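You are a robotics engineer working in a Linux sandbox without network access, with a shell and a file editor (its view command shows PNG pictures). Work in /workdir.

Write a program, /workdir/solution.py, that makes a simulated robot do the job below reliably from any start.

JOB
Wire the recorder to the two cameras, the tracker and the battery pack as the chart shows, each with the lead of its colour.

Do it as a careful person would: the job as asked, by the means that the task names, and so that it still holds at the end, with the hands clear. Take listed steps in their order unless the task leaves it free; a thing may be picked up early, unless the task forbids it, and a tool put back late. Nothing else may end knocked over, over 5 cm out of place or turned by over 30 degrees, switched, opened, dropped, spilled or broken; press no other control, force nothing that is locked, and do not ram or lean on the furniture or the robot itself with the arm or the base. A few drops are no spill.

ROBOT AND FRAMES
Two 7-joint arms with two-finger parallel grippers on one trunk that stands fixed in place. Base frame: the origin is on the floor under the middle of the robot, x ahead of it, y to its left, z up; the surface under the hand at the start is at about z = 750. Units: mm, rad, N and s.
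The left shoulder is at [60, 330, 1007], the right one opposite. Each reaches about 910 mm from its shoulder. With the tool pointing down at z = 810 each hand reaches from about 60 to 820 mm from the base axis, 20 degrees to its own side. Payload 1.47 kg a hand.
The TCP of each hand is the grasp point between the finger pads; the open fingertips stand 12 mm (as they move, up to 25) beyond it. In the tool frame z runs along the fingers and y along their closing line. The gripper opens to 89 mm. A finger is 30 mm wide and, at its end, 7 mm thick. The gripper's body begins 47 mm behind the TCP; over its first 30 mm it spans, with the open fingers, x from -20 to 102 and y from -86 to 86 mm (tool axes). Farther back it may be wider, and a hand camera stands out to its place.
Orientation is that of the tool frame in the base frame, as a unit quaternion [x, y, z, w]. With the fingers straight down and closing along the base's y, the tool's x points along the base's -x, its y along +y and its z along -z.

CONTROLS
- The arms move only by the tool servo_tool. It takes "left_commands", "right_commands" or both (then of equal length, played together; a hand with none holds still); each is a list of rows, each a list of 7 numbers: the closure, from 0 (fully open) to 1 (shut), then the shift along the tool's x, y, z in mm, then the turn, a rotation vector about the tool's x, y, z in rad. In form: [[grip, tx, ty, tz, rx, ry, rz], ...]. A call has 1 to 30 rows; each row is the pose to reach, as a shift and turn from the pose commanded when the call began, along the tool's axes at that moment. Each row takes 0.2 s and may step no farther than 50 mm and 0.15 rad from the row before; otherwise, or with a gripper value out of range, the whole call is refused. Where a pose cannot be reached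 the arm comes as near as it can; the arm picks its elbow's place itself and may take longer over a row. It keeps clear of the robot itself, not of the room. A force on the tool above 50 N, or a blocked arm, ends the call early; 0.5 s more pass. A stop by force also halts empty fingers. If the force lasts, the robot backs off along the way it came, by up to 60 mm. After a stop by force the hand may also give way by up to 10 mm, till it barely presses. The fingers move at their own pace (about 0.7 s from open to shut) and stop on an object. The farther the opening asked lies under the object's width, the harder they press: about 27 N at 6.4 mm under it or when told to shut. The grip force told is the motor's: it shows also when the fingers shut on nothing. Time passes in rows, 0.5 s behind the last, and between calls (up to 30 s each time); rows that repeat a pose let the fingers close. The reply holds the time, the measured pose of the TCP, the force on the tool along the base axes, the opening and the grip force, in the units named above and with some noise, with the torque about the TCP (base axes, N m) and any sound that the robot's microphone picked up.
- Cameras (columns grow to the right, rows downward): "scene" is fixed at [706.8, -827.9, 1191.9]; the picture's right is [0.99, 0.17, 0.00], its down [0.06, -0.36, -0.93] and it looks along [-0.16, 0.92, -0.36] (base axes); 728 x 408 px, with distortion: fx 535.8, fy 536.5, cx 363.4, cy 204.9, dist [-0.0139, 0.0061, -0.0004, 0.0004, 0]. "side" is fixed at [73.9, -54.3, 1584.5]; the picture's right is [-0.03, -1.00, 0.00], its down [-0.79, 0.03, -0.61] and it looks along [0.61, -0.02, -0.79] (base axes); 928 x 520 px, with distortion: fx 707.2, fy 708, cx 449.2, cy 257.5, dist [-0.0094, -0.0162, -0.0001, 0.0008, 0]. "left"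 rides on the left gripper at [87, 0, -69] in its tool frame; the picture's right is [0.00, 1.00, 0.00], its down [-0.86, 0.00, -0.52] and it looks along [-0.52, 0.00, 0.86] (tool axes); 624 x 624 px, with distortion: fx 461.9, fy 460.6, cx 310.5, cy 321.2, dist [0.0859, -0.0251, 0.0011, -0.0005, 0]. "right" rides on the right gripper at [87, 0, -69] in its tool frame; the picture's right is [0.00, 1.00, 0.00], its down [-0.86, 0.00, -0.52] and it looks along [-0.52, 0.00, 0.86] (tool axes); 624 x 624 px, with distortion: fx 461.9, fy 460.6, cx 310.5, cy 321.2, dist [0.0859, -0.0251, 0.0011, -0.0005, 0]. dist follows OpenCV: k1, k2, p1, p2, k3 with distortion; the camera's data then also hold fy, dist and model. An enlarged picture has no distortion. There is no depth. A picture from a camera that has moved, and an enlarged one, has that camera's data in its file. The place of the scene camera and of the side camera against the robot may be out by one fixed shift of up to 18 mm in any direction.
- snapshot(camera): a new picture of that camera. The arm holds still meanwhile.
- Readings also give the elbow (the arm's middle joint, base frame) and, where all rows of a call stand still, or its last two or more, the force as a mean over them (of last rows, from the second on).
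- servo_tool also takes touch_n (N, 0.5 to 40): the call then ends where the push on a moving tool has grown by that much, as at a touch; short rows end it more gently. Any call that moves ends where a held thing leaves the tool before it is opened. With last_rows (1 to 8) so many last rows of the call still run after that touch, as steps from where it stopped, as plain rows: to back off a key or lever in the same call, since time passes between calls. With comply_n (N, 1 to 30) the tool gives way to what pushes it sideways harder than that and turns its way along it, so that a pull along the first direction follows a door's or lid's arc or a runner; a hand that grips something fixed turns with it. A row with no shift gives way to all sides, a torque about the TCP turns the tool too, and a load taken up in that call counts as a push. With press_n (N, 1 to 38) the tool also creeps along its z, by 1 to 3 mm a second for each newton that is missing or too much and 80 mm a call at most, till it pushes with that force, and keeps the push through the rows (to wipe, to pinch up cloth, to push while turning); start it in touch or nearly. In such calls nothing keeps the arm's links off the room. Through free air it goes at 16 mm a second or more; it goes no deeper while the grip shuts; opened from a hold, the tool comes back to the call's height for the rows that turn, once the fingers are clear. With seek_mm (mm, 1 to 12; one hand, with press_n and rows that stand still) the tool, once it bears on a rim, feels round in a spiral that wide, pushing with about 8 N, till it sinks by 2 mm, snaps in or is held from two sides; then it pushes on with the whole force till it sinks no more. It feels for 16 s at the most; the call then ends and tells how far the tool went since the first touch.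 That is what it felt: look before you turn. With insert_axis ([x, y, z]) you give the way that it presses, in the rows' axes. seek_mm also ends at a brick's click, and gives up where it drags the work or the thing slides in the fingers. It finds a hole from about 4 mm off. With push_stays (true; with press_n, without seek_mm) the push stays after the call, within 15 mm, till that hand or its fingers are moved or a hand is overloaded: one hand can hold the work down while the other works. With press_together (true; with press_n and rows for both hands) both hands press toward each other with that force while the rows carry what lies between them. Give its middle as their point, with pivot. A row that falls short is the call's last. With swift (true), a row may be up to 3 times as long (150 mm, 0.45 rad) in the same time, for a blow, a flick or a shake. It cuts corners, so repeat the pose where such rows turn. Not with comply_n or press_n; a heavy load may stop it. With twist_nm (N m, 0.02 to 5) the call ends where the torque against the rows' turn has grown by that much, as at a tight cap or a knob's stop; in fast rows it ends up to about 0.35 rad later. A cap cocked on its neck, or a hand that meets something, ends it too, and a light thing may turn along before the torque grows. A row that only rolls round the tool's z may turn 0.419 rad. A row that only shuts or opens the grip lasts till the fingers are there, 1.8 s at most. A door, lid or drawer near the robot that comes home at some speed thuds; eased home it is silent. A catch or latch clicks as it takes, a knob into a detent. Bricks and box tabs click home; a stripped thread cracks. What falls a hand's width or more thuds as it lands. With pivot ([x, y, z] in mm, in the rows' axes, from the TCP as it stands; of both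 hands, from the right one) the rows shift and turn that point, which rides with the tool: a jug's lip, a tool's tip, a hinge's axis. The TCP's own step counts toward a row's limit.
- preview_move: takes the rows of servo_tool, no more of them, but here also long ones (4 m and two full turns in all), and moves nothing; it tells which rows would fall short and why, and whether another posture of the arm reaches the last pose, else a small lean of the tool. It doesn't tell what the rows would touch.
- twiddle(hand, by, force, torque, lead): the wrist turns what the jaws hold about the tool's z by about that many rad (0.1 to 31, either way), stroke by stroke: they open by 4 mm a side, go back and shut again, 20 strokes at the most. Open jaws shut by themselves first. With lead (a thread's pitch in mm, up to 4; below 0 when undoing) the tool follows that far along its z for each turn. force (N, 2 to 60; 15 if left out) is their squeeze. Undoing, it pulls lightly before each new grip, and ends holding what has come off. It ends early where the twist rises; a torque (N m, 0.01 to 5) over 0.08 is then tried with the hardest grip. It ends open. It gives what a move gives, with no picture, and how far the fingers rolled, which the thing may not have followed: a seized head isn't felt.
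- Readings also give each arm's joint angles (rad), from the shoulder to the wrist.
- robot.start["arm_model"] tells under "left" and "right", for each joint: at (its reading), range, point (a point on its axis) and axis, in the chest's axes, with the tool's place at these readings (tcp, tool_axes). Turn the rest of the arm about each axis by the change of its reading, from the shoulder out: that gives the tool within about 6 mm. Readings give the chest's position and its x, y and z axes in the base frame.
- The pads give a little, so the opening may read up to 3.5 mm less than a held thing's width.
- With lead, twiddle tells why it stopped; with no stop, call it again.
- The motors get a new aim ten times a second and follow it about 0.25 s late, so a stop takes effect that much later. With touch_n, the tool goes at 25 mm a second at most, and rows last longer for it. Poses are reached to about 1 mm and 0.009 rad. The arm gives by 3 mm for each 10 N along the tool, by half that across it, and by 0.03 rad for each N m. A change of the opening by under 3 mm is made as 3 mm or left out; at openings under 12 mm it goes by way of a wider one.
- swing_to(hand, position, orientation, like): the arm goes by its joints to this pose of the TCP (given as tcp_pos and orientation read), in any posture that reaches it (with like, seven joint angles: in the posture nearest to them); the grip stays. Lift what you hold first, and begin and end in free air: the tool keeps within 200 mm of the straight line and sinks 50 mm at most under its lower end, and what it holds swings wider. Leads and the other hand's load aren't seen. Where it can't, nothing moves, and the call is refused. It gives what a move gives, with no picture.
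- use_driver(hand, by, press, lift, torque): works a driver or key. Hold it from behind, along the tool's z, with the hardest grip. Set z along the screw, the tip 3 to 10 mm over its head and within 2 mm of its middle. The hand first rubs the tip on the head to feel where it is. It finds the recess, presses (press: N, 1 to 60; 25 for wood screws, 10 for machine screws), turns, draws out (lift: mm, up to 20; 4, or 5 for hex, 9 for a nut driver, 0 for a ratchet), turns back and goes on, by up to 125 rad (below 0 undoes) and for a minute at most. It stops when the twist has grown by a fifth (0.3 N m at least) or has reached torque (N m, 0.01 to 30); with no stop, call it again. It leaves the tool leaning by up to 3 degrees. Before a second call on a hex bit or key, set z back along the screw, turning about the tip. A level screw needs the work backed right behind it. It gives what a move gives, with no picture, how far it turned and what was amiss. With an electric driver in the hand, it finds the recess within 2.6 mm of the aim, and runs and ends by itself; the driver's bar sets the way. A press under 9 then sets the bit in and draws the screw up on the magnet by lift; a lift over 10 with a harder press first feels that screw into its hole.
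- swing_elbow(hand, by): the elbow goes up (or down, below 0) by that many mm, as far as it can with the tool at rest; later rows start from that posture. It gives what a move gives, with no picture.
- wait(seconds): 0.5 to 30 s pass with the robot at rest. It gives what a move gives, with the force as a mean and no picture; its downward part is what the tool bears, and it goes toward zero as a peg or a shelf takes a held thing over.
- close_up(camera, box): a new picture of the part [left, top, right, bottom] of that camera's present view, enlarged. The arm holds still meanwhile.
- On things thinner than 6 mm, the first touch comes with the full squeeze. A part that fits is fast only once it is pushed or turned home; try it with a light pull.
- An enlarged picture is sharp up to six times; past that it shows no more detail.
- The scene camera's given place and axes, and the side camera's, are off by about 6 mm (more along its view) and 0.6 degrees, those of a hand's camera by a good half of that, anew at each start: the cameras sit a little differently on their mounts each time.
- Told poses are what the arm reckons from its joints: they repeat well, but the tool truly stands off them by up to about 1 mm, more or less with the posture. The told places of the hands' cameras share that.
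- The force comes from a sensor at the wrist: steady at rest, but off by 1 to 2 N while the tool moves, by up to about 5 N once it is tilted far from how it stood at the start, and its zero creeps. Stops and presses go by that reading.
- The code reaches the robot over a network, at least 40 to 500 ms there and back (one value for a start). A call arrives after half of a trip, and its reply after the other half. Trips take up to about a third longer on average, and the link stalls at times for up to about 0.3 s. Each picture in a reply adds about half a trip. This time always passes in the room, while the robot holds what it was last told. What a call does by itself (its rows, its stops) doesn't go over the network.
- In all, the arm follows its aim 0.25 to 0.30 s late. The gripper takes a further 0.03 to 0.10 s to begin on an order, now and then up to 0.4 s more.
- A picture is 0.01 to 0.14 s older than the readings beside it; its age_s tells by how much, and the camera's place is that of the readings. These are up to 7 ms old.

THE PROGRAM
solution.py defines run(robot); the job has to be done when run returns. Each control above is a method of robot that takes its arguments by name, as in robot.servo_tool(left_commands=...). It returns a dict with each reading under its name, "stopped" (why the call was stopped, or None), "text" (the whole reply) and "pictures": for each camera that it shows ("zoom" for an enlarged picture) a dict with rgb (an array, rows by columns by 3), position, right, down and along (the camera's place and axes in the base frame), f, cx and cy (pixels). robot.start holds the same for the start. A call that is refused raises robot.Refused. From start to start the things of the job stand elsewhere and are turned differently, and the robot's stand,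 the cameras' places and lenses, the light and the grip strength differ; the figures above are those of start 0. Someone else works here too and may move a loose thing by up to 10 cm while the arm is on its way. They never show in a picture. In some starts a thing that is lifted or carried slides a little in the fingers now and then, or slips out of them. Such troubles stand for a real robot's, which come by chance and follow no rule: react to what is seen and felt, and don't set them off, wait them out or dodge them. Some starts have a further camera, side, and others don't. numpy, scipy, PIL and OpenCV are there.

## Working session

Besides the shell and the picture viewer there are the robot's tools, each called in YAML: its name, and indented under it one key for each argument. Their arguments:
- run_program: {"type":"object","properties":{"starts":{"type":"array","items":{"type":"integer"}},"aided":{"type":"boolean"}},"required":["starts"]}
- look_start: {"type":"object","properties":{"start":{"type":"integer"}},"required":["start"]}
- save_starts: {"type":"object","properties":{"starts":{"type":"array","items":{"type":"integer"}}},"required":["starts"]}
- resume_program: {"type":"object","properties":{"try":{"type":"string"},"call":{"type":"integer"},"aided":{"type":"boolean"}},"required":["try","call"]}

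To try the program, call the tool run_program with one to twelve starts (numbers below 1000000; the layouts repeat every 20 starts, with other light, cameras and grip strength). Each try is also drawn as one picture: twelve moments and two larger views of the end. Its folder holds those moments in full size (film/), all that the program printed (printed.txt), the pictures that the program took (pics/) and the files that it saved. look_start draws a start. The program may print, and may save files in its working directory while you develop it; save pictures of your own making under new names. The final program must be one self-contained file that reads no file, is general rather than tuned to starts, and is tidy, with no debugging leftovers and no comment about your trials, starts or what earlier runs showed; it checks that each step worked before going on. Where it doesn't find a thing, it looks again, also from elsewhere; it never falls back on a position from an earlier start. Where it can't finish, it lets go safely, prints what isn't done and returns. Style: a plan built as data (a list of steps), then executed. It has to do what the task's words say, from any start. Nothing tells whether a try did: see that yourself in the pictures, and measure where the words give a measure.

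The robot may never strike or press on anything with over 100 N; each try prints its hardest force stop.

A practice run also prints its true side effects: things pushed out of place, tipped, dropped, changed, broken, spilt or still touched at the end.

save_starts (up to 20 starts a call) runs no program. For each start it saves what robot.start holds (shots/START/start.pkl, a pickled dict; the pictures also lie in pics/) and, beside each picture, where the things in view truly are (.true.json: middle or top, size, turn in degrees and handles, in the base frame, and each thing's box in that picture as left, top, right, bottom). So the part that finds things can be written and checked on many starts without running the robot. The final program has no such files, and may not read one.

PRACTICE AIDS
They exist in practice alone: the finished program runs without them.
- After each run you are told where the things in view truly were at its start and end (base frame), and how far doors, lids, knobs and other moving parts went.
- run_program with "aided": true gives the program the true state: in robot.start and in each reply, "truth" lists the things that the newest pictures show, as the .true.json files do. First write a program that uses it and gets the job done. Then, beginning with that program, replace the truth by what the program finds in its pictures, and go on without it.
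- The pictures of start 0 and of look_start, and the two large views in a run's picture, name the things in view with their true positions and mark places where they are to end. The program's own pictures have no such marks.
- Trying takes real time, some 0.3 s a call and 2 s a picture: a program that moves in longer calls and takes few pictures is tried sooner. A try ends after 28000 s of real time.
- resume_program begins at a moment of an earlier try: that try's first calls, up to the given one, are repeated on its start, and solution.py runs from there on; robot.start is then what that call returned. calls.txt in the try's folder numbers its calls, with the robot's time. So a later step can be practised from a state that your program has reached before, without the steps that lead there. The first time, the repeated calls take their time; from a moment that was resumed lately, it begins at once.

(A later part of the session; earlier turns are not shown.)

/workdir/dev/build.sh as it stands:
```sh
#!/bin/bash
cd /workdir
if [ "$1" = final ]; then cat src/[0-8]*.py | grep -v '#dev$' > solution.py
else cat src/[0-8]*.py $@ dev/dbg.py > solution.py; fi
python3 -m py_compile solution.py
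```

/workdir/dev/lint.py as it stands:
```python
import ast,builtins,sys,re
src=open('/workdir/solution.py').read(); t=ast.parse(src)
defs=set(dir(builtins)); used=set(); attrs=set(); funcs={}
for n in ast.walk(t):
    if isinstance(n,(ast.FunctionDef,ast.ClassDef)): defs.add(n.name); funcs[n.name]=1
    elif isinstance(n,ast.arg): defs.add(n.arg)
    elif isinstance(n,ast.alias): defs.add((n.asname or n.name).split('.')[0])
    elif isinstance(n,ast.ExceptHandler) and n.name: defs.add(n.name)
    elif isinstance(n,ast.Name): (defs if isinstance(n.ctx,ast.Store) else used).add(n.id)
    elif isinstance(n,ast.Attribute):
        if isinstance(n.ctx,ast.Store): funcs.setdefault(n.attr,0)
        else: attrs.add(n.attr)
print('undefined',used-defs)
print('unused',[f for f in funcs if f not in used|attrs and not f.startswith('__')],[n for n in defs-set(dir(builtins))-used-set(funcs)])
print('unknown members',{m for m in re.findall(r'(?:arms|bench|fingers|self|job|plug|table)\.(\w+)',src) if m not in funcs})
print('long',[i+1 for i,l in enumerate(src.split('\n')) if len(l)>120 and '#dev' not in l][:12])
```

View /workdir/v/a.png

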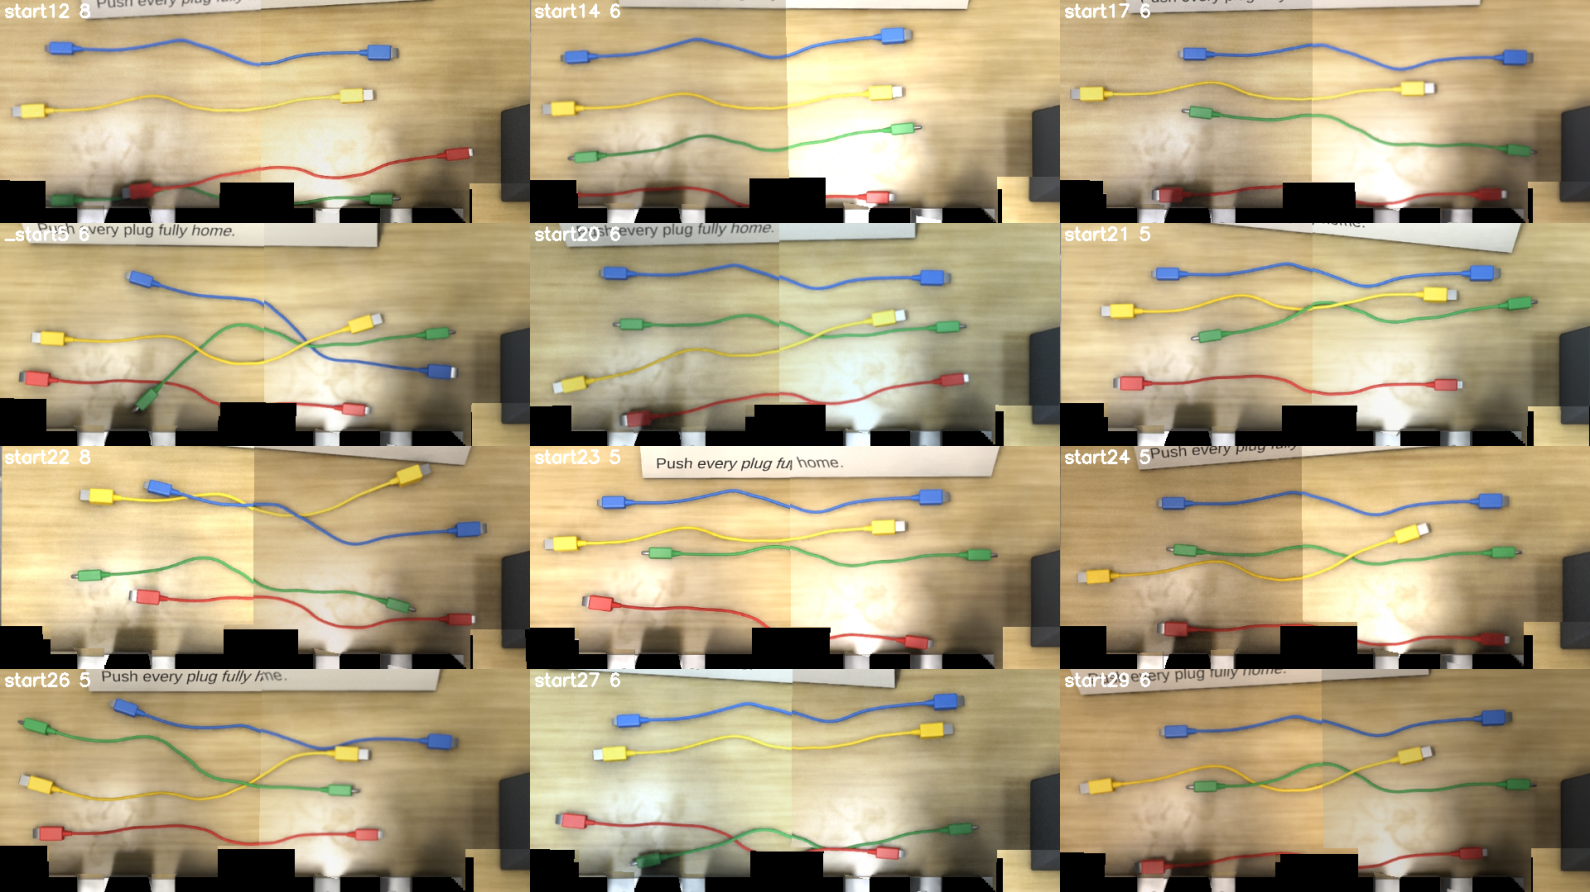

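```bash
cd /workdir && dev/build.sh && python3 dev/lint.py; wc -l src/*.py; ls; ls dev
```

```text
undefined set()
unused ['last'] ['_']
unknown members set()
long [1481, 1484, 1499, 1500, 1501, 1506]
  162 src/10_base.py
  140 src/20_rail.py
  272 src/30_leads.py
  128 src/40_grasp.py
  172 src/50_arms.py
  124 src/60_bench.py
  176 src/70_plugs.py
  296 src/80_job.py
 1470 total
__pycache__
dev
pics
runs
shots
solution.py
src
start0
v
build.sh
dbg.py
geo.py
kin.py
lg.sh
lib0.py
lint.py
m1.py
m2.py
m3.py
m4.py
m5.py
mont.py
off.py
pr.sh
sub.py
t1.py
t10.py
t11.py
t12.py
t13.py
t14.py
t15.py
t16.py
t17.py
t2.py
t3.py
t4.py
t5.py
t6.py
t7.py
t8.py
t9.py
x_probe.py
x_survey.py
```

```bash
cd /workdir && cat src/10_base.py src/20_rail.py
```

```text
"""Wire the recorder to the cameras, the tracker and the battery pack as the chart shows.

The rail is found and the hand cameras are calibrated on its sockets, the chart is read, and then
each lead is lifted over the rail with both hands and its plugs are pushed home one after the other.

Rail coordinates: u runs along the rail from the tracker's socket, v from the devices' front faces
backwards, z up from the table. Lengths are in mm and angles in degrees.
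"""
import contextlib
import functools
import itertools
from collections import namedtuple

import cv2
import numpy as np
from scipy import ndimage, sparse
from scipy.optimize import least_squares
from scipy.sparse.csgraph import dijkstra
from scipy.spatial.transform import Rotation

Kind = namedtuple("Kind", "name width height nose hole")
NET = Kind("network", 16, 14, 13, (12.8, 9.0))
USB_A = Kind("USB-A", 17, 11, 9, (13.0, 5.5))
USB_C = Kind("USB-C", 14, 10, 6, (9.3, 3.6))
BARREL = Kind("barrel", 13, 13, 10, (6.4, 6.4))
BODY, BOOT, CABLE_RADIUS = 28, 10, 2.0

Socket = namedtuple("Socket", "name u kind shade")
SOCKETS = [
    Socket("tracker", 0, NET, 1.0),
    Socket("camera B", 85, USB_C, 0.45),
    Socket("recorder NET", 165, NET, 0.2),
    Socket("recorder CAM A", 205, USB_A, 0.2),
    Socket("recorder CAM B", 245, USB_A, 0.2),
    Socket("recorder POWER", 285, BARREL, 0.2),
    Socket("camera A", 365, USB_C, 0.45),
    Socket("battery", 450, BARREL, 0.15),
]
SOCKET_Z = 35
DEVICE_SPANS = [(-23.5, 23.5), (61.5, 108.5), (141, 309), (341.5, 388.5), (426.5, 473.5)]
DEVICE_DEPTH, DEVICE_TOP = 50, 63.5
TABLE_Z = 750
HANDS = ("left", "right")
UP = np.array([0.0, 0.0, 1.0])


class Trouble(Exception):
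    """A step did not work out."""


# ---------------------------------------------------------------- geometry

def unit(vector):
    return vector / np.linalg.norm(vector)


def toward(heading):
    return np.array([np.cos(np.radians(heading)), np.sin(np.radians(heading)), 0.0])


def heading_of(vector):
    return np.degrees(np.arctan2(vector[1], vector[0]))


def nearest_turn(angle, reference):
    """The angle, give or take whole turns, that lies nearest to the reference."""
    return angle + 360 * np.round((reference - angle) / 360)


def turn_between(first, second):
    return abs(nearest_turn(first, second) - second)


def axes_of(angles):
    """Axes (ahead, left, up) for a heading, a pitch (nose up) and a roll."""
    heading, pitch, roll = angles
    return Rotation.from_euler("ZYX", [heading, -pitch, roll], degrees=True).as_matrix()


def angles_of(axes):
    return Rotation.from_matrix(axes).as_euler("ZYX", degrees=True) * [1, -1, 1]


class Frame:
    """A place with axes, given in the frame that holds it."""

    def __init__(self, origin, axes):
        self.origin, self.axes = np.array(origin, float), np.array(axes, float)

    def out(self, points):
        return np.asarray(points, float) @ self.axes.T + self.origin

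    def into(self, points):
        return (np.asarray(points, float) - self.origin) @ self.axes

    def __mul__(self, inner):
        return Frame(self.out(inner.origin), self.axes @ inner.axes)

    def inverse(self):
        return Frame(-self.origin @ self.axes, self.axes.T)

    def nudged(self, change):
        """This frame after a shift (mm) and a turn (degrees) along and about its own axes."""
        return self * Frame(change[:3], Rotation.from_rotvec(change[3:], degrees=True).as_matrix())


def pose(position, heading=0.0, pitch=0.0, roll=0.0):
    return Frame(position, axes_of((heading, pitch, roll)))


def grid(first, second, z, step):
    """Points of a level plane; rows run along the second axis, columns along the first."""
    a, b = np.meshgrid(np.arange(*first, step), np.arange(*second, step))
    return np.stack([a, b, np.full(a.shape, float(z))], -1)


class View:
    """A picture with its camera model."""

    def __init__(self, picture, hand, wide_open=True, darkest=38):
        self.hand, self.rgb, self.wide_open, self.darkest = hand, picture["rgb"], wide_open, darkest
        left, _, right = np.linalg.svd(np.array([picture[k] for k in ("right", "down", "along")]).T)
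        self.told = Frame(picture["position"], left @ right)
        self.frame, self.colours = self.told, None
        self.focal = np.array([picture["f"], picture.get("fy", picture["f"])])
        self.centre = np.array([picture["cx"], picture["cy"]])
        self.dist = np.zeros(5) if picture.get("dist") is None else np.array(picture["dist"], float)

    def project(self, points, frame=None):
        local = (frame or self.frame).into(points)
        depth = np.maximum(local[..., 2], 1e-3)
        x, y = np.clip(local[..., 0] / depth, -1.2, 1.2), np.clip(local[..., 1] / depth, -1.2, 1.2)
        k1, k2, p1, p2, k3 = self.dist
        r2 = x * x + y * y
        gain = 1 + r2 * (k1 + r2 * (k2 + r2 * k3))
        bent = np.stack([x * gain + 2 * p1 * x * y + p2 * (r2 + 2 * x * x),
                         y * gain + p1 * (r2 + 2 * y * y) + 2 * p2 * x * y], -1)
        return bent * self.focal + self.centre

    def sample(self, points, image=None):
        """The picture, or a map of it, at a grid of points, and which of them lie within it."""
        pixels = self.project(points).astype(np.float32)
        inside = ((pixels > 0) & (pixels < np.array(self.rgb.shape[1::-1]) - 1)).all(-1)
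        colours = cv2.remap(self.rgb if image is None else image, pixels[..., 0], pixels[..., 1], cv2.INTER_LINEAR)
        return colours.astype(np.float32), inside

    def scale_at(self, point):
        """Pixels to the millimetre."""
        return self.focal[0] / np.linalg.norm(point - self.frame.origin)

    def at_height(self, point, z):
        """The point at that height on the same line of sight."""
        camera = self.frame.origin
        return camera + (point - camera) * (z - camera[2]) / (point[2] - camera[2])

    def past_fingers(self, points):
        """Which points are not hidden by the hand's own fingers."""
        local = self.frame.into(points)
        x, y = abs(local[..., 0] / local[..., 2]), local[..., 1] / local[..., 2]
        return (y < 0.14) | ((x < 0.31) & self.wide_open)


# ---------------------------------------------------------------- finding the rail

def rail_patterns(points):
    """What the rail looks like from above: weights for 'not wood', 'dark' and 'dark on top'."""
    u, v = points[..., 0], points[..., 1]
    tops = [(u > a) & (u < b) & (v > 0) & (v < DEVICE_DEPTH) for a, b in DEVICE_SPANS]
    devices = np.any(tops, axis=0)
    margin = (u > -50) & (u < 500) & (v > -25) & (v < DEVICE_DEPTH + 25) & ~devices
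    dome = np.hypot(u, v - 32) < 13
    return [devices - 0.7 * margin,
            1.0 * (tops[2] | tops[4]) + 0.5 * (tops[1] | tops[3]) - 0.6 * margin,
            4.0 * dome - 2.5 * (tops[0] & ~dome)]


def rail_evidence(view, area, step):
    """Maps that answer to rail_patterns; zero where the view shows nothing."""
    layers, seen = [], True
    for z in (0, DEVICE_TOP):
        points = grid(*area, TABLE_Z + z, step)
        colours, inside = view.sample(points)
        seen = seen & inside & view.past_fingers(points)
        layers.append(colours)
    whole = view.rgb[::4, ::4].reshape(-1, 3).astype(np.float32) + 10
    warmth = (whole[:, 0] - whole[:, 2]) / whole.sum(1)
    wood = np.median(whole[warmth > np.percentile(warmth, 75)], axis=0)
    cold = [np.clip(1.4 - 1.6 * (c[..., 0] - c[..., 2]) / (c.sum(-1) + 30) * wood.sum() / (wood[0] - wood[2]), 0, 1)
            * np.clip(2 - c.sum(-1) / wood.sum(), 0.5, 1) for c in layers]
    dark = [np.clip(1.5 - 1.8 * c.sum(-1) / wood.sum(), 0, 1) for c in layers]
    return [(layer - 0.5) * seen for layer in (np.minimum(*cold), np.minimum(*dark), dark[1])]


def guess_rail(views, step=3.0, reach=285):
    """The rail's frame, to about a centimetre, from pictures that look down on the table."""
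    area = ((-150, 1200), (-850, 850))
    maps = np.sum([rail_evidence(view, area, step) for view in views], axis=0).astype(np.float32)
    window = grid((-reach, reach + 1), (-reach, reach + 1), 0, step)
    middle = np.array([225.0, DEVICE_DEPTH / 2, 0])

    def trial(yaw):
        patterns = rail_patterns(pose((0, 0, 0), yaw).into(window) + middle)
        score = sum(cv2.matchTemplate(layer, pattern.astype(np.float32), cv2.TM_CCORR)
                    for layer, pattern in zip(maps, patterns))
        _, best, _, (col, row) = cv2.minMaxLoc(score)
        return best, yaw, (area[0][0] + reach + col * step, area[1][0] + reach + row * step, TABLE_Z)

    rough = max(trial(yaw) for yaw in np.arange(-180, 180, 4.0))[1]
    _, yaw, centre = max(trial(yaw) for yaw in rough + np.arange(-3, 3.1, 0.5))
    return pose(pose(centre, yaw).out(-middle), yaw)


FACE_SCALE = 5


def socket_pattern(socket):
    """A socket seen square on: a dark hole with a thin bright rim in the device's face."""
    half = np.array(socket.kind.hole) / 2
    count = np.round((half + 3) * FACE_SCALE)
    x, y = np.meshgrid(*[np.arange(-n, n + 1) / FACE_SCALE for n in count])
    if socket.kind is BARREL:
        out = np.hypot(x, y) - half[0]
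    else:
        out = np.maximum(abs(x) - half[0], abs(y) - half[1])
    shade = np.clip(out * FACE_SCALE + 0.5, 0, 1) \
        - (1 - socket.shade) * np.clip((out - 0.75) * FACE_SCALE + 0.5, 0, 1)
    return cv2.GaussianBlur(shade.astype(np.float32), (0, 0), 0.3 * FACE_SCALE)


def socket_scores(view, socket, radius, depth):
    """How well the socket fits at each shift within the radius, at that depth, or None if it is out of sight."""
    line = view.frame.origin - [socket.u, 0, SOCKET_Z]
    if np.linalg.norm(line) > 330 or -line[1] < 0.35 * np.linalg.norm(line):
        return None
    pattern = socket_pattern(socket)
    rows, cols = [n // 2 + radius * FACE_SCALE for n in pattern.shape]
    du, dz = np.meshgrid(np.arange(-cols, cols + 1) / FACE_SCALE, np.arange(-rows, rows + 1) / FACE_SCALE)
    face, inside = view.sample(np.stack([socket.u + du, 0 * du + depth, SOCKET_Z + dz], -1))
    if inside.mean() < 0.9:
        return None
    return cv2.matchTemplate(face.mean(-1), pattern, cv2.TM_CCOEFF_NORMED)


def sight_sockets(view, radius, depths):
    """The sockets that a view shows, as (view, socket, pixel); they must agree on one shift of the rail."""
    slack, trials = 3 * FACE_SCALE, []
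    for depth in depths:
        scores = {s: socket_scores(view, s, radius, depth) for s in SOCKETS}
        scores = {s: score for s, score in scores.items() if score is not None}
        joint = sum(np.clip(ndimage.maximum_filter(score, slack), 0, 1) ** 6 for score in scores.values())
        trials.append((np.max(joint), depth, joint, scores))
    best, depth, joint, scores = max(trials)
    if not scores:
        return []
    near = ndimage.maximum_filter(joint == best, 2 * slack)
    near[[0, -1], :] = near[:, [0, -1]] = False
    found = []
    for socket, score in scores.items():
        row, col = np.unravel_index(np.where(near, score, -1).argmax(), score.shape)
        lines = score[row, col - 1:col + 2], score[row - 1:row + 2, col]
        if score[row, col] < 0.75 or any(b <= max(a, c) for a, b, c in lines):
            continue
        fine = [(a - c) / (2 * (a - 2 * b + c)) for a, b, c in lines]
        du, dz = (np.array([col, row]) + fine) / FACE_SCALE - radius
        found.append((view, socket, view.project([socket.u + du, depth, SOCKET_Z + dz])))
    return found


def adjust(rail, sightings):
    """The rail's frame and each hand camera's mounting error that best explain the sightings."""
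    spread = np.array([20, 20, 1.0, 4] + [3, 3, 6, 0.4, 0.4, 0.4] * 2)

    def unpack(x):
        return rail * pose((x[0], x[1], x[2] + TABLE_Z - rail.origin[2]), x[3]), dict(zip(HANDS, (x[4:10], x[10:])))

    def misfit(x):
        frame, mounts = unpack(x)
        errors = [view.project(frame.out([socket.u, 0, SOCKET_Z]), view.told.nudged(mounts[view.hand])) - pixel
                  for view, socket, pixel in sightings]
        return np.r_[np.ravel(errors) / 0.6, x / spread]

    fit = least_squares(misfit, np.zeros(16), loss="soft_l1", f_scale=2.0)
    return *unpack(fit.x), float(np.median(abs(fit.fun[:-16]))) * 0.6


def calibrate(rail, views):
    """The rail's frame and the mounting errors, from a wide and then a narrow search for the sockets."""
    mounts = {hand: np.zeros(6) for hand in HANDS}
    for radius, depths in ((16, range(-24, 25, 4)), (5, (-3, 0, 3)), (4, (0,))):
        for view in views:
            view.frame = rail.inverse() * view.told.nudged(mounts[view.hand])
        sightings = [sighting for view in views for sighting in sight_sockets(view, radius, depths)]
        if not sightings:
            raise Trouble("the sockets are not where the rail seemed to be")
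        rail, mounts, error = adjust(rail, sightings)
    counts = [sum(seen.hand == view.hand for seen, _, _ in sightings) for view in views]
    LOG('CAL', rail.origin, angles_of(rail.axes)[0], mounts, error, counts)  #dev
    if min(counts) < 5 or error > 1.0:
        raise Trouble("the sockets could not be made out")
    return rail, mounts
```

```bash
cd /workdir && cat src/30_leads.py src/40_grasp.py
```

```text
# ---------------------------------------------------------------- the chart, the leads and their plugs

COLOURS = ("red", "green", "blue", "yellow")
CHART_LEAN = 27


def ramp(value, middle, width):
    return np.clip((value - middle) / width + 0.5, 0, 1)


def hues(view):
    """Redness and blueness against green, as log ratios, so that shade does not matter."""
    logs = np.log(cv2.GaussianBlur(view.rgb.astype(np.float32), (0, 0), 0.7) + 0.26 * view.darkest)
    return logs[..., 0] - logs[..., 1], logs[..., 2] - logs[..., 1]


def colour_maps(view):
    """For each pixel, how far (0 to 1) it has each lead's colour. Wood, grey and glare share one tint."""
    if view.colours is None:
        red, blue = hues(view)
        tint = -blue - 2 * red
        tint -= np.clip(np.median(tint), -0.15, 0.15)
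        lit = ramp(cv2.GaussianBlur(view.rgb, (0, 0), 1.0).max(-1), view.darkest, 0.42 * view.darkest)
        view.colours = np.stack([
            ramp(-tint, 0.45, 0.4),
            ramp(tint, 0.48, 0.4) * ramp(-red, 0.14, 0.1) * ramp(-blue, -0.05, 0.1),
            ramp(blue - red, 0.42, 0.3) * ramp(blue, 0.12, 0.1),
            ramp(tint, 0.28, 0.25) * ramp(red, -0.08, 0.08) * ramp(-blue, 0.3, 0.2)], -1) * lit[..., None]
    return view.colours


def behind_devices(view, points):
    """Which points the devices hide from the camera."""
    camera, hidden = view.frame.origin, False
    for z in np.linspace(10, DEVICE_TOP + 2, 7):
        part = (z - points[..., 2]) / (camera[2] - points[..., 2])
        u, v = (points[..., k] + part * (camera[k] - points[..., k]) for k in (0, 1))
        hidden = hidden | ((part > 0) & (v > 1) & (v < DEVICE_DEPTH - 1)
                           & np.any([(u > a) & (u < b) for a, b in DEVICE_SPANS], axis=0))
    return hidden


def find_chart(view):
    """The chart's frame: its origin on the foot line, x along that line and z out of its face."""
    paleness = np.minimum(hues(view)[1], 0)
    strip = grid((-130, 131), (-130, 130), 0, 1.0)[:, ::10]
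    best = (0.1, None)
    for yaw in np.arange(-24, 24.1, 1.0):
        across = pose((190, 300, 0), yaw)
        values, inside = view.sample(across.out(strip), paleness)
        step = np.r_[np.linspace(0.2, 1, 9), 0, -np.linspace(1, 0.2, 9)]
        profile = ndimage.median_filter(values, (41, 1), mode="nearest").mean(1)
        rise = np.convolve(profile, step / step[:9].sum(), "same") \
            * ndimage.minimum_filter1d(inside.all(1), len(step), mode="constant")
        if rise.max() > best[0]:
            best = rise.max(), pose(across.out(strip[rise.argmax(), 13]), yaw, 0, 90 - CHART_LEAN)
    return best[1]


def read_chart(view, chart):
    """The colour of each socket's plug symbol, from left to right, or None if that is not plain."""
    maps, inside = view.sample(chart.out(grid((-350, 350), (60, 290), 0, 1.0)), colour_maps(view))
    symbols = []
    for k, colour in enumerate(COLOURS):
        thick = ndimage.binary_opening((maps[..., k] > 0.5) & inside, np.ones((10, 8)))
        labels, count = ndimage.label(thick)
        if count != 2:
            return None
        symbols += [(col, colour) for _, col in ndimage.center_of_mass(thick, labels, [1, 2])]
    return [colour for _, colour in sorted(symbols)]


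class TableMap:
    """The lead colours on the table top, at one pixel a millimetre, put together from some views."""

    def __init__(self, views, chart, area=((-120, 570), (-230, 340))):
        self.views, self.chart, self.points = [], chart, grid(*area, 5, 1.0)
        self.corner = self.points[0, 0, :2]
        self.maps = np.zeros(self.points.shape[:2] + (len(COLOURS),), np.float32)
        self.source = np.full(self.points.shape[:2], -1)
        self.distance = np.full(self.source.shape, np.inf)
        for view in views:
            self.add(view)

    def add(self, view, slack=0):
        """Take from a view what it shows from nearer by, give or take the slack."""
        maps, inside = view.sample(self.points, colour_maps(view))
        distance = np.linalg.norm(self.points - view.frame.origin, axis=-1)
        better = inside & view.past_fingers(self.points) & ~behind_devices(view, self.points) \
            & (self.chart.into(self.points)[..., 2] > 0) & (distance < self.distance + slack)
        self.maps[better], self.source[better], self.distance[better] = maps[better], len(self.views), distance[better]
        self.views.append(view)

    def cell(self, points):
        cells = np.round(np.asarray(points)[..., :2] - self.corner).astype(int)
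        rows, cols = self.source.shape
        return np.clip(cells[..., 1], 0, rows - 1), np.clip(cells[..., 0], 0, cols - 1)

    def view_of(self, point):
        return self.views[self.source[self.cell(point)]]

    def of(self, colour):
        return self.maps[..., COLOURS.index(colour)]

    def besides(self, colour):
        return np.delete(self.maps, COLOURS.index(colour), -1).max(-1)

    def plugs(self, colour, kinds, seated):
        """The plugs of that colour that lie on the table, each as it fits each of the kinds."""
        own = self.of(colour)
        thick = cv2.GaussianBlur(own, (0, 0), 5)
        window = grid((-36, 37), (-36, 37), 0, 1.0)
        found = []
        for _ in range(4):
            row, col = np.unravel_index(thick.argmax(), thick.shape)
            if thick[row, col] < 0.5:
                break
            cv2.circle(thick, (int(col), int(row)), 22, 0, -1)
            patch = cv2.getRectSubPix(own, (89, 89), (float(col), float(row)))
            trials = []
            for heading in range(0, 360, 8):
                x, y, _ = np.moveaxis(pose((0, 0, 0), heading).into(window), -1, 0)
                shape = (abs(x) < 14) & (abs(y) < 7) | (x < 0) & (x > -32) & (abs(y) < 3)
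                around = (abs(x) < 32) & (abs(y) < 13) & ~shape
                score = cv2.matchTemplate(patch, (shape - 0.6 * around).astype(np.float32), cv2.TM_CCORR)
                _, best, _, at = cv2.minMaxLoc(score)
                trials.append((best, heading, at))
            _, heading, at = max(trials)
            middle = self.points[row, col] + [at[0] - 8, at[1] - 8, 0]
            view = self.view_of(self.points[row, col])
            if any(np.linalg.norm(view.at_height(middle, SOCKET_Z) - [s.u, -BODY / 2, SOCKET_Z]) < 14 for s in seated):
                continue
            guess = pose(middle + BODY / 2 * toward(heading), heading)
            fits = {kind: lying_plug(view, colour, kind, guess) for kind in set(kinds)}
            plug = min(fits.values(), key=lambda plug: plug.misfit)
            if plug.misfit < 0.3 and all(np.linalg.norm(plug.middle - other[plug.kind].middle) > 10 for other in found):
                found.append(fits)
        return found

    def lead(self, colour):
        """The points that show a lead, without stray specks of its colour."""
        labels, _ = ndimage.label(self.of(colour) > 0.5, np.ones((3, 3)))
        return self.points[(labels > 0) & (np.bincount(labels.ravel())[labels] > 40)]

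    def covers(self, colour, first, second):
        """How many mm of the cable between two points each other lead covers."""
        own, others = cv2.GaussianBlur(self.of(colour), (0, 0), 1.2), self.besides(colour)
        gap = np.where(cv2.dilate(others, np.ones((3, 3))) > 0.4, 0.25, np.where(self.source < 0, 0.12, 0.02))
        cost = (1 / np.maximum(own ** 2, gap)).ravel()
        index = np.arange(cost.size).reshape(own.shape)
        pairs = [(index[:, :-1], index[:, 1:], 1), (index[:-1], index[1:], 1),
                 (index[:-1, :-1], index[1:, 1:], 1.414), (index[:-1, 1:], index[1:, :-1], 1.414)]
        a, b = (np.concatenate([pair[k].ravel() for pair in pairs]) for k in (0, 1))
        lengths = np.concatenate([np.full(pair[0].size, pair[2]) for pair in pairs])
        graph = sparse.csr_matrix((lengths * (cost[a] + cost[b]), (a, b)), shape=(cost.size,) * 2)
        before = dijkstra(graph, False, index[self.cell(second)], return_predecessors=True)[1]
        chain = [index[self.cell(first)]]
        while before[chain[-1]] >= 0:
            chain.append(before[chain[-1]])
        shown = self.maps.reshape(-1, len(COLOURS))[chain]
        return dict(zip(COLOURS, (shown[shown[:, COLOURS.index(colour)] < 0.3] > 0.4).sum(0)))


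class Plug:
    """A plug; its frame sits in the middle of the body's front face, with x along the nose."""

    def __init__(self, colour, kind, frame, on_side=False, misfit=0.0):
        self.colour, self.kind, self.frame, self.on_side, self.misfit = colour, kind, frame, on_side, misfit
        self.tip, self.middle, self.tail = frame.out([[x, 0, 0] for x in (kind.nose, -BODY / 2, -BODY - BOOT)])
        self.heading = heading_of(frame.axes[:, 0])
        self.across, self.tall = (kind.height, kind.width) if on_side else (kind.width, kind.height)

    def at(self, frame, misfit=0.0):
        return Plug(self.colour, self.kind, frame, self.on_side, misfit)


def box_corners(*spans):
    return np.array(list(itertools.product(*spans)), float)


def plug_parts(plug, rounding=2.0):
    """Point clouds whose hulls are the body, the boot and the first bit of cable."""
    ball = np.array([unit(p) for p in box_corners(*[(-1, 0, 1)] * 3) if p.any()])
    corners = box_corners(*[(-1, 1)] * 3) * (np.array([BODY, plug.across, plug.tall]) / 2 - rounding)
    body = (corners[:, None] + rounding * ball).reshape(-1, 3) - [BODY / 2, 0, 0]
    turn = np.linspace(0, 2 * np.pi, 12, endpoint=False)

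    def ring(x, radius):
        return np.stack([np.full(12, x), radius * np.cos(turn), radius * np.sin(turn)], -1)

    return [body, np.r_[ring(-BODY, 3.6), ring(-BODY - BOOT, 2.6)],
            np.r_[ring(-BODY - BOOT, CABLE_RADIUS), ring(-BODY - BOOT - 8, CABLE_RADIUS)]]


def outside(view, cloud, pixels):
    """How far, in pixels, each pixel lies outside the outline of a convex part."""
    projected = view.project(cloud)
    corners = projected[cv2.convexHull(projected.astype(np.float32), returnPoints=False).ravel()]
    edges = np.roll(corners, -1, 0) - corners
    normals = np.stack([edges[:, 1], -edges[:, 0]], -1) / (np.linalg.norm(edges, axis=1)[:, None] + 1e-9)
    return (pixels @ normals.T - (corners * normals).sum(1)).max(1)


def fit_outline(view, plug, spreads, held=False):
    """The plug, nudged along the axes that have a spread until its outline fits the patch of its colour.

    The pads mirror a held plug, so only the strip between them counts then."""
    maps, parts, index = colour_maps(view), plug_parts(plug), COLOURS.index(plug.colour)
    own, others = maps[..., index], np.delete(maps, index, -1).max(-1)
    section = np.array([1, plug.across / 2, plug.tall / 2])
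    nose = box_corners((0, plug.kind.nose), (-0.84, 0.84), (-0.66, 0.66)) * section
    strip = box_corners((-BODY - BOOT - 4, 8), (-0.8, 0.8), (-1, 1)) * section
    scale, free = view.scale_at(plug.middle), np.flatnonzero(spreads)

    def placed(values):
        change = np.zeros(6)
        change[free] = values[:-1]
        return plug.frame.nudged(change)

    def outline(frame, pixels):
        return np.min([outside(view, frame.out(part), pixels) for part in parts], axis=0)

    values, misfit = np.zeros(len(free) + 1), 1.0
    for blur in np.maximum(0.8, scale * np.array([2.5, 0.8, 0.2] if held else [1.5, 0.2])):
        frame = placed(values)
        shown = view.project(frame.out(np.r_[parts[0], parts[1]]))
        low = np.maximum(shown.min(0) - 4 * blur - scale, 0)
        high = np.minimum(shown.max(0) + 4 * blur + scale, np.array(own.shape[::-1]) - 1)
        if (high - low).min() < 4:
            return plug.at(frame, 1.0)
        stride = max(1, int(blur * 0.8))
        pixels = grid((int(low[0]), high[0]), (int(low[1]), high[1]), 0, stride)[..., :2].reshape(-1, 2)
        pixels = pixels[abs(outline(frame, pixels)) < 3 * blur + scale]
        cells = tuple(pixels.astype(int).T[::-1])
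        weight = 1 - cv2.GaussianBlur(others, (0, 0), blur)[cells]
        if frame.into(view.frame.origin)[0] > 0:
            weight = weight * ramp(outside(view, frame.out(nose), pixels), blur, 2 * blur)
        if held:
            weight = weight * (outside(view, frame.out(strip), pixels) < 0)
        seen = cv2.GaussianBlur(own, (0, 0), blur * 0.7)[cells]
        if weight.sum() < 20:
            return plug.at(frame, 1.0)
        weight *= 40 / np.sqrt(len(pixels))

        def errors(values):
            inside = 0.5 - 0.5 * np.tanh((outline(placed(values), pixels) - values[-1]) / blur)
            return np.r_[weight * (inside - seen), values / np.r_[np.array(spreads)[free], 0.3]]

        fit = least_squares(lambda shifted: errors(shifted - 10), values + 10, diff_step=1e-3, xtol=1e-3, max_nfev=20)
        values = fit.x - 10
        misfit = np.sqrt((fit.fun[:-len(values)] ** 2).sum() / (weight ** 2).sum())
    return plug.at(placed(values), misfit)


def doubt(plug):
    return plug.misfit * (1.5 if plug.on_side else 1)


def lying_plug(view, colour, kind, guess):
    """The plug, flat or on its side, that best fits the picture near the guess."""
    plugs = [Plug(colour, kind, guess, on_side) for on_side in {False, kind is not BARREL}]
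    plugs = [plug.at(Frame(view.at_height(guess.origin, plug.tall / 2), guess.axes)) for plug in plugs]
    return min((fit_outline(view, plug, [10, 10, 0, 0, 0, 30]) for plug in plugs), key=doubt)


def seen_in_socket(view, socket, colour):
    """Whether the picture shows a plug of that colour in the socket."""
    plug = Plug(colour, socket.kind, pose((socket.u, 0, SOCKET_Z), 90))
    fitted = fit_outline(view, plug, [5, 2, 0, 0, 0, 3])
    LOG('SOCKET', socket.name, fitted.frame.origin, fitted.heading, fitted.misfit)  #dev
    return fitted.misfit < 0.45 and np.linalg.norm(fitted.frame.origin - plug.frame.origin) < 6

# ---------------------------------------------------------------- choosing grasps

FINGER_END = 24.7
GRASP_BEHIND = 20
HOVER, OVER_CABLES, LEAST_ROOM = 1.2, 5.0, 1.2
CROWDED = 20
WRIST_TURN = 145
Grasp = namedtuple("Grasp", "place opening cost")


def finger_ends(opening):
    """Points on the ends of both fingers, in the hand's frame."""
    return np.array([(x, side * (opening / 2 + y), -FINGER_END)
                     for x in np.linspace(-15, 15, 9) for side in (-1, 1) for y in (0, 3.5, 7)])


@functools.lru_cache(None)
def hand_shape(opening):
    """Points on the outside of the hand, in the hand's frame: finger tips, fingers, links, knuckles and body."""
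    pad = opening / 2
    knuckle = 52 + 0.4 * opening
    outlines = [(height, 15.5, pad + 7) for height in (0, 3.5)]
    outlines += [(height, 16, pad + 13.5) for height in range(7, 70, 4)]
    outlines += [(height, 11, pad + height - 26) for height in range(42, 57, 2)]
    outlines += [(57, 11, y) for y in np.linspace(pad + 31, knuckle, 8)] + [(64, 11, knuckle)]
    outlines += [(70, 20, y) for y in np.linspace(0, knuckle, 8)] + [(100, 35, 55), (160, 45, 55), (230, 65, 65)]
    points = [(x * depth, side * y, height - FINGER_END) for height, depth, y in outlines
              for x in np.linspace(-1, 1, 7) for side in (-1, 1)]
    return np.array(points + [(x, y, 72 - FINGER_END) for x in (-102, -72, -40) for y in (-17, 17)])


def box_distance(points, low, high):
    beyond = np.maximum(np.array(low) - points, points - np.array(high))
    return np.linalg.norm(np.maximum(beyond, 0), axis=-1) + np.minimum(beyond.max(-1), 0)


def room_at(points, chart, seated):
    """How far the points keep from the rail, the chart and the plugs already in their sockets."""
    boxes = [((a, 0, 0), (b, DEVICE_DEPTH, DEVICE_TOP)) for a, b in DEVICE_SPANS]
    boxes += [((u - 11, 21, 0), (u + 11, 43, 67.5)) for u in (85, 365)]
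    boxes += [((-38, 4, -5), (488, 45.5, 3))]
    boxes += [((s.u - 9, -BODY - 2 * BOOT, SOCKET_Z - 8), (s.u + 9, 0, SOCKET_Z + 8)) for s in seated]
    dome = np.linalg.norm(points - [0, 32, DEVICE_TOP], axis=-1) - 14
    return min(dome.min(), chart.into(points)[:, 2].min() - 4,
               *(box_distance(points, *box).min() for box in boxes))


def hand_over(point, angles, opening, aside, height):
    """The hand's place that has its fingers around a point, and so high above the table."""
    axes = axes_of(angles)
    z = height - (finger_ends(opening) @ axes[2]).min()
    return Frame(point + axes[:, 2] * (z - point[2]) / axes[2, 2] + aside * axes[:, 1], axes)


class GraspChooser:
    """Tries leans and openings for a grasp, against the reach, the fixed things and the other leads."""

    def __init__(self, arms, table, chart, seated):
        self.arms, self.table, self.chart, self.seated = arms, table, chart, seated
        self.clutter = {}
        for colour in COLOURS:
            self.clutter[colour, HOVER] = others = table.besides(colour)
            self.clutter[colour, OVER_CABLES] = cv2.morphologyEx(others, cv2.MORPH_OPEN, np.ones((7, 7)))

    def crowding(self, colour, place, opening, height):
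        """The cost of the fingers coming down on other leads, and of closing on them."""
        cost = 0
        for widths in ((opening + 3, opening), (opening - 6, opening - 14, 4)):
            swept = place.out(np.concatenate([finger_ends(max(width, 0)) for width in widths]))
            touched = np.count_nonzero(self.clutter[colour, height][self.table.cell(swept)] > 0.5)
            cost += (2 * CROWDED + touched) * (touched > 1)
        return cost

    def best(self, hand, colour, point, heading, leans, gaps, highest):
        """The cheapest grasp; a gap is an opening, a shift aside, the finger tips' height and a cost."""
        if turn_between(heading, self.arms.easy_heading(hand, point)) > WRIST_TURN:
            return None
        grasps = []
        for (pitch, roll), (opening, aside, height, cost) in itertools.product(leans, gaps):
            place = hand_over(point, (heading, pitch, roll), opening, aside, height)
            if self.arms.spare_reach(hand, place) < 0 or place.out(-FINGER_END * UP)[2] > max(highest, height + 0.1):
                continue
            room = room_at(place.out(hand_shape(opening)), self.chart, self.seated)
            if room >= LEAST_ROOM:
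                cost += abs(roll) + 0.6 * abs(pitch) + 3 * max(0.0, 4 - room) - 0.3 * opening
                grasps.append(Grasp(place, opening, cost + self.crowding(colour, place, opening, height)))
        return min(grasps, key=lambda grasp: grasp.cost, default=None)

    def for_plug(self, hand, plug, backwards):
        """A grasp on a plug's body; backwards, the camera stands over the nose instead of the cable."""
        leans = [(pitch, roll) for pitch in (0, -8, 8, -16, 16) for roll in (0, -4, 4, -8, 8, -12, 12)]
        gaps = [(plug.across + more, aside, HOVER, 2 * abs(aside))
                for more, aside in ((11, 0), (6, 0), (7, -2), (7, 2))]
        gaps.append((plug.across + 8, 0, OVER_CABLES, CROWDED + 10))
        return self.best(hand, plug.colour, plug.frame.out([-GRASP_BEHIND, 0, 0]),
                         plug.heading + 180 * backwards, leans, gaps, plug.tall - 5)

    def pinch_at(self, hand, colour, lead, point, heading, at_plug):
        """A pinch across whatever part of a lead lies at a point."""
        if turn_between(heading, self.arms.easy_heading(hand, point)) > 90:
            heading += 180
        frame = pose(point, heading)
        x, y, _ = frame.into(lead).T
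        between = y[(abs(x) < 16) & (abs(y) < 20)]
        gaps = [(round(np.ptp(between) + more), 0, height, height)
                for more in (8, 13) for height in (HOVER, OVER_CABLES)[:1 + at_plug]]
        return self.best(hand, colour, frame.out([0, (between.min() + between.max()) / 2, 0]), heading,
                         [(0, 0), (0, -4), (0, 4)], gaps, 5 if at_plug else 2.5)

    def for_dragging(self, hand, colour, plugs, near, tried):
        """A pinch on a lead, as close to a point as there is room for; the gaps between the devices give room."""
        lead = self.table.lead(colour)
        spots = []
        for point in lead[np.argsort(np.linalg.norm(lead - near, axis=1))][:1600:24]:
            around = lead[np.linalg.norm(lead - point, axis=1) < 22]
            if len(around) > 100:
                spots.append((point, heading_of(np.linalg.svd(around - around.mean(0), False)[2][0])))
        for (_, first), (second, _) in zip(DEVICE_SPANS, DEVICE_SPANS[1:]):
            middle = (first + second) / 2
            spots += [(np.r_[middle, point[1:]], 180) for point in lead[abs(lead[:, 0] - middle) < 11][::40]]
        grasps = []
        for point, heading in spots:
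            at_plug = any(np.linalg.norm(plug.middle - point) < 26 for plug in plugs)
            grasp = self.pinch_at(hand, colour, lead, point, heading, at_plug)
            if grasp:
                repeats = sum(np.linalg.norm((point - spot)[:2]) < 15 for spot in tried)
                grasps.append(grasp._replace(cost=grasp.cost + 0.2 * np.linalg.norm(point - near) + 25 * repeats))
        return min(grasps, key=lambda grasp: grasp.cost, default=None)
```

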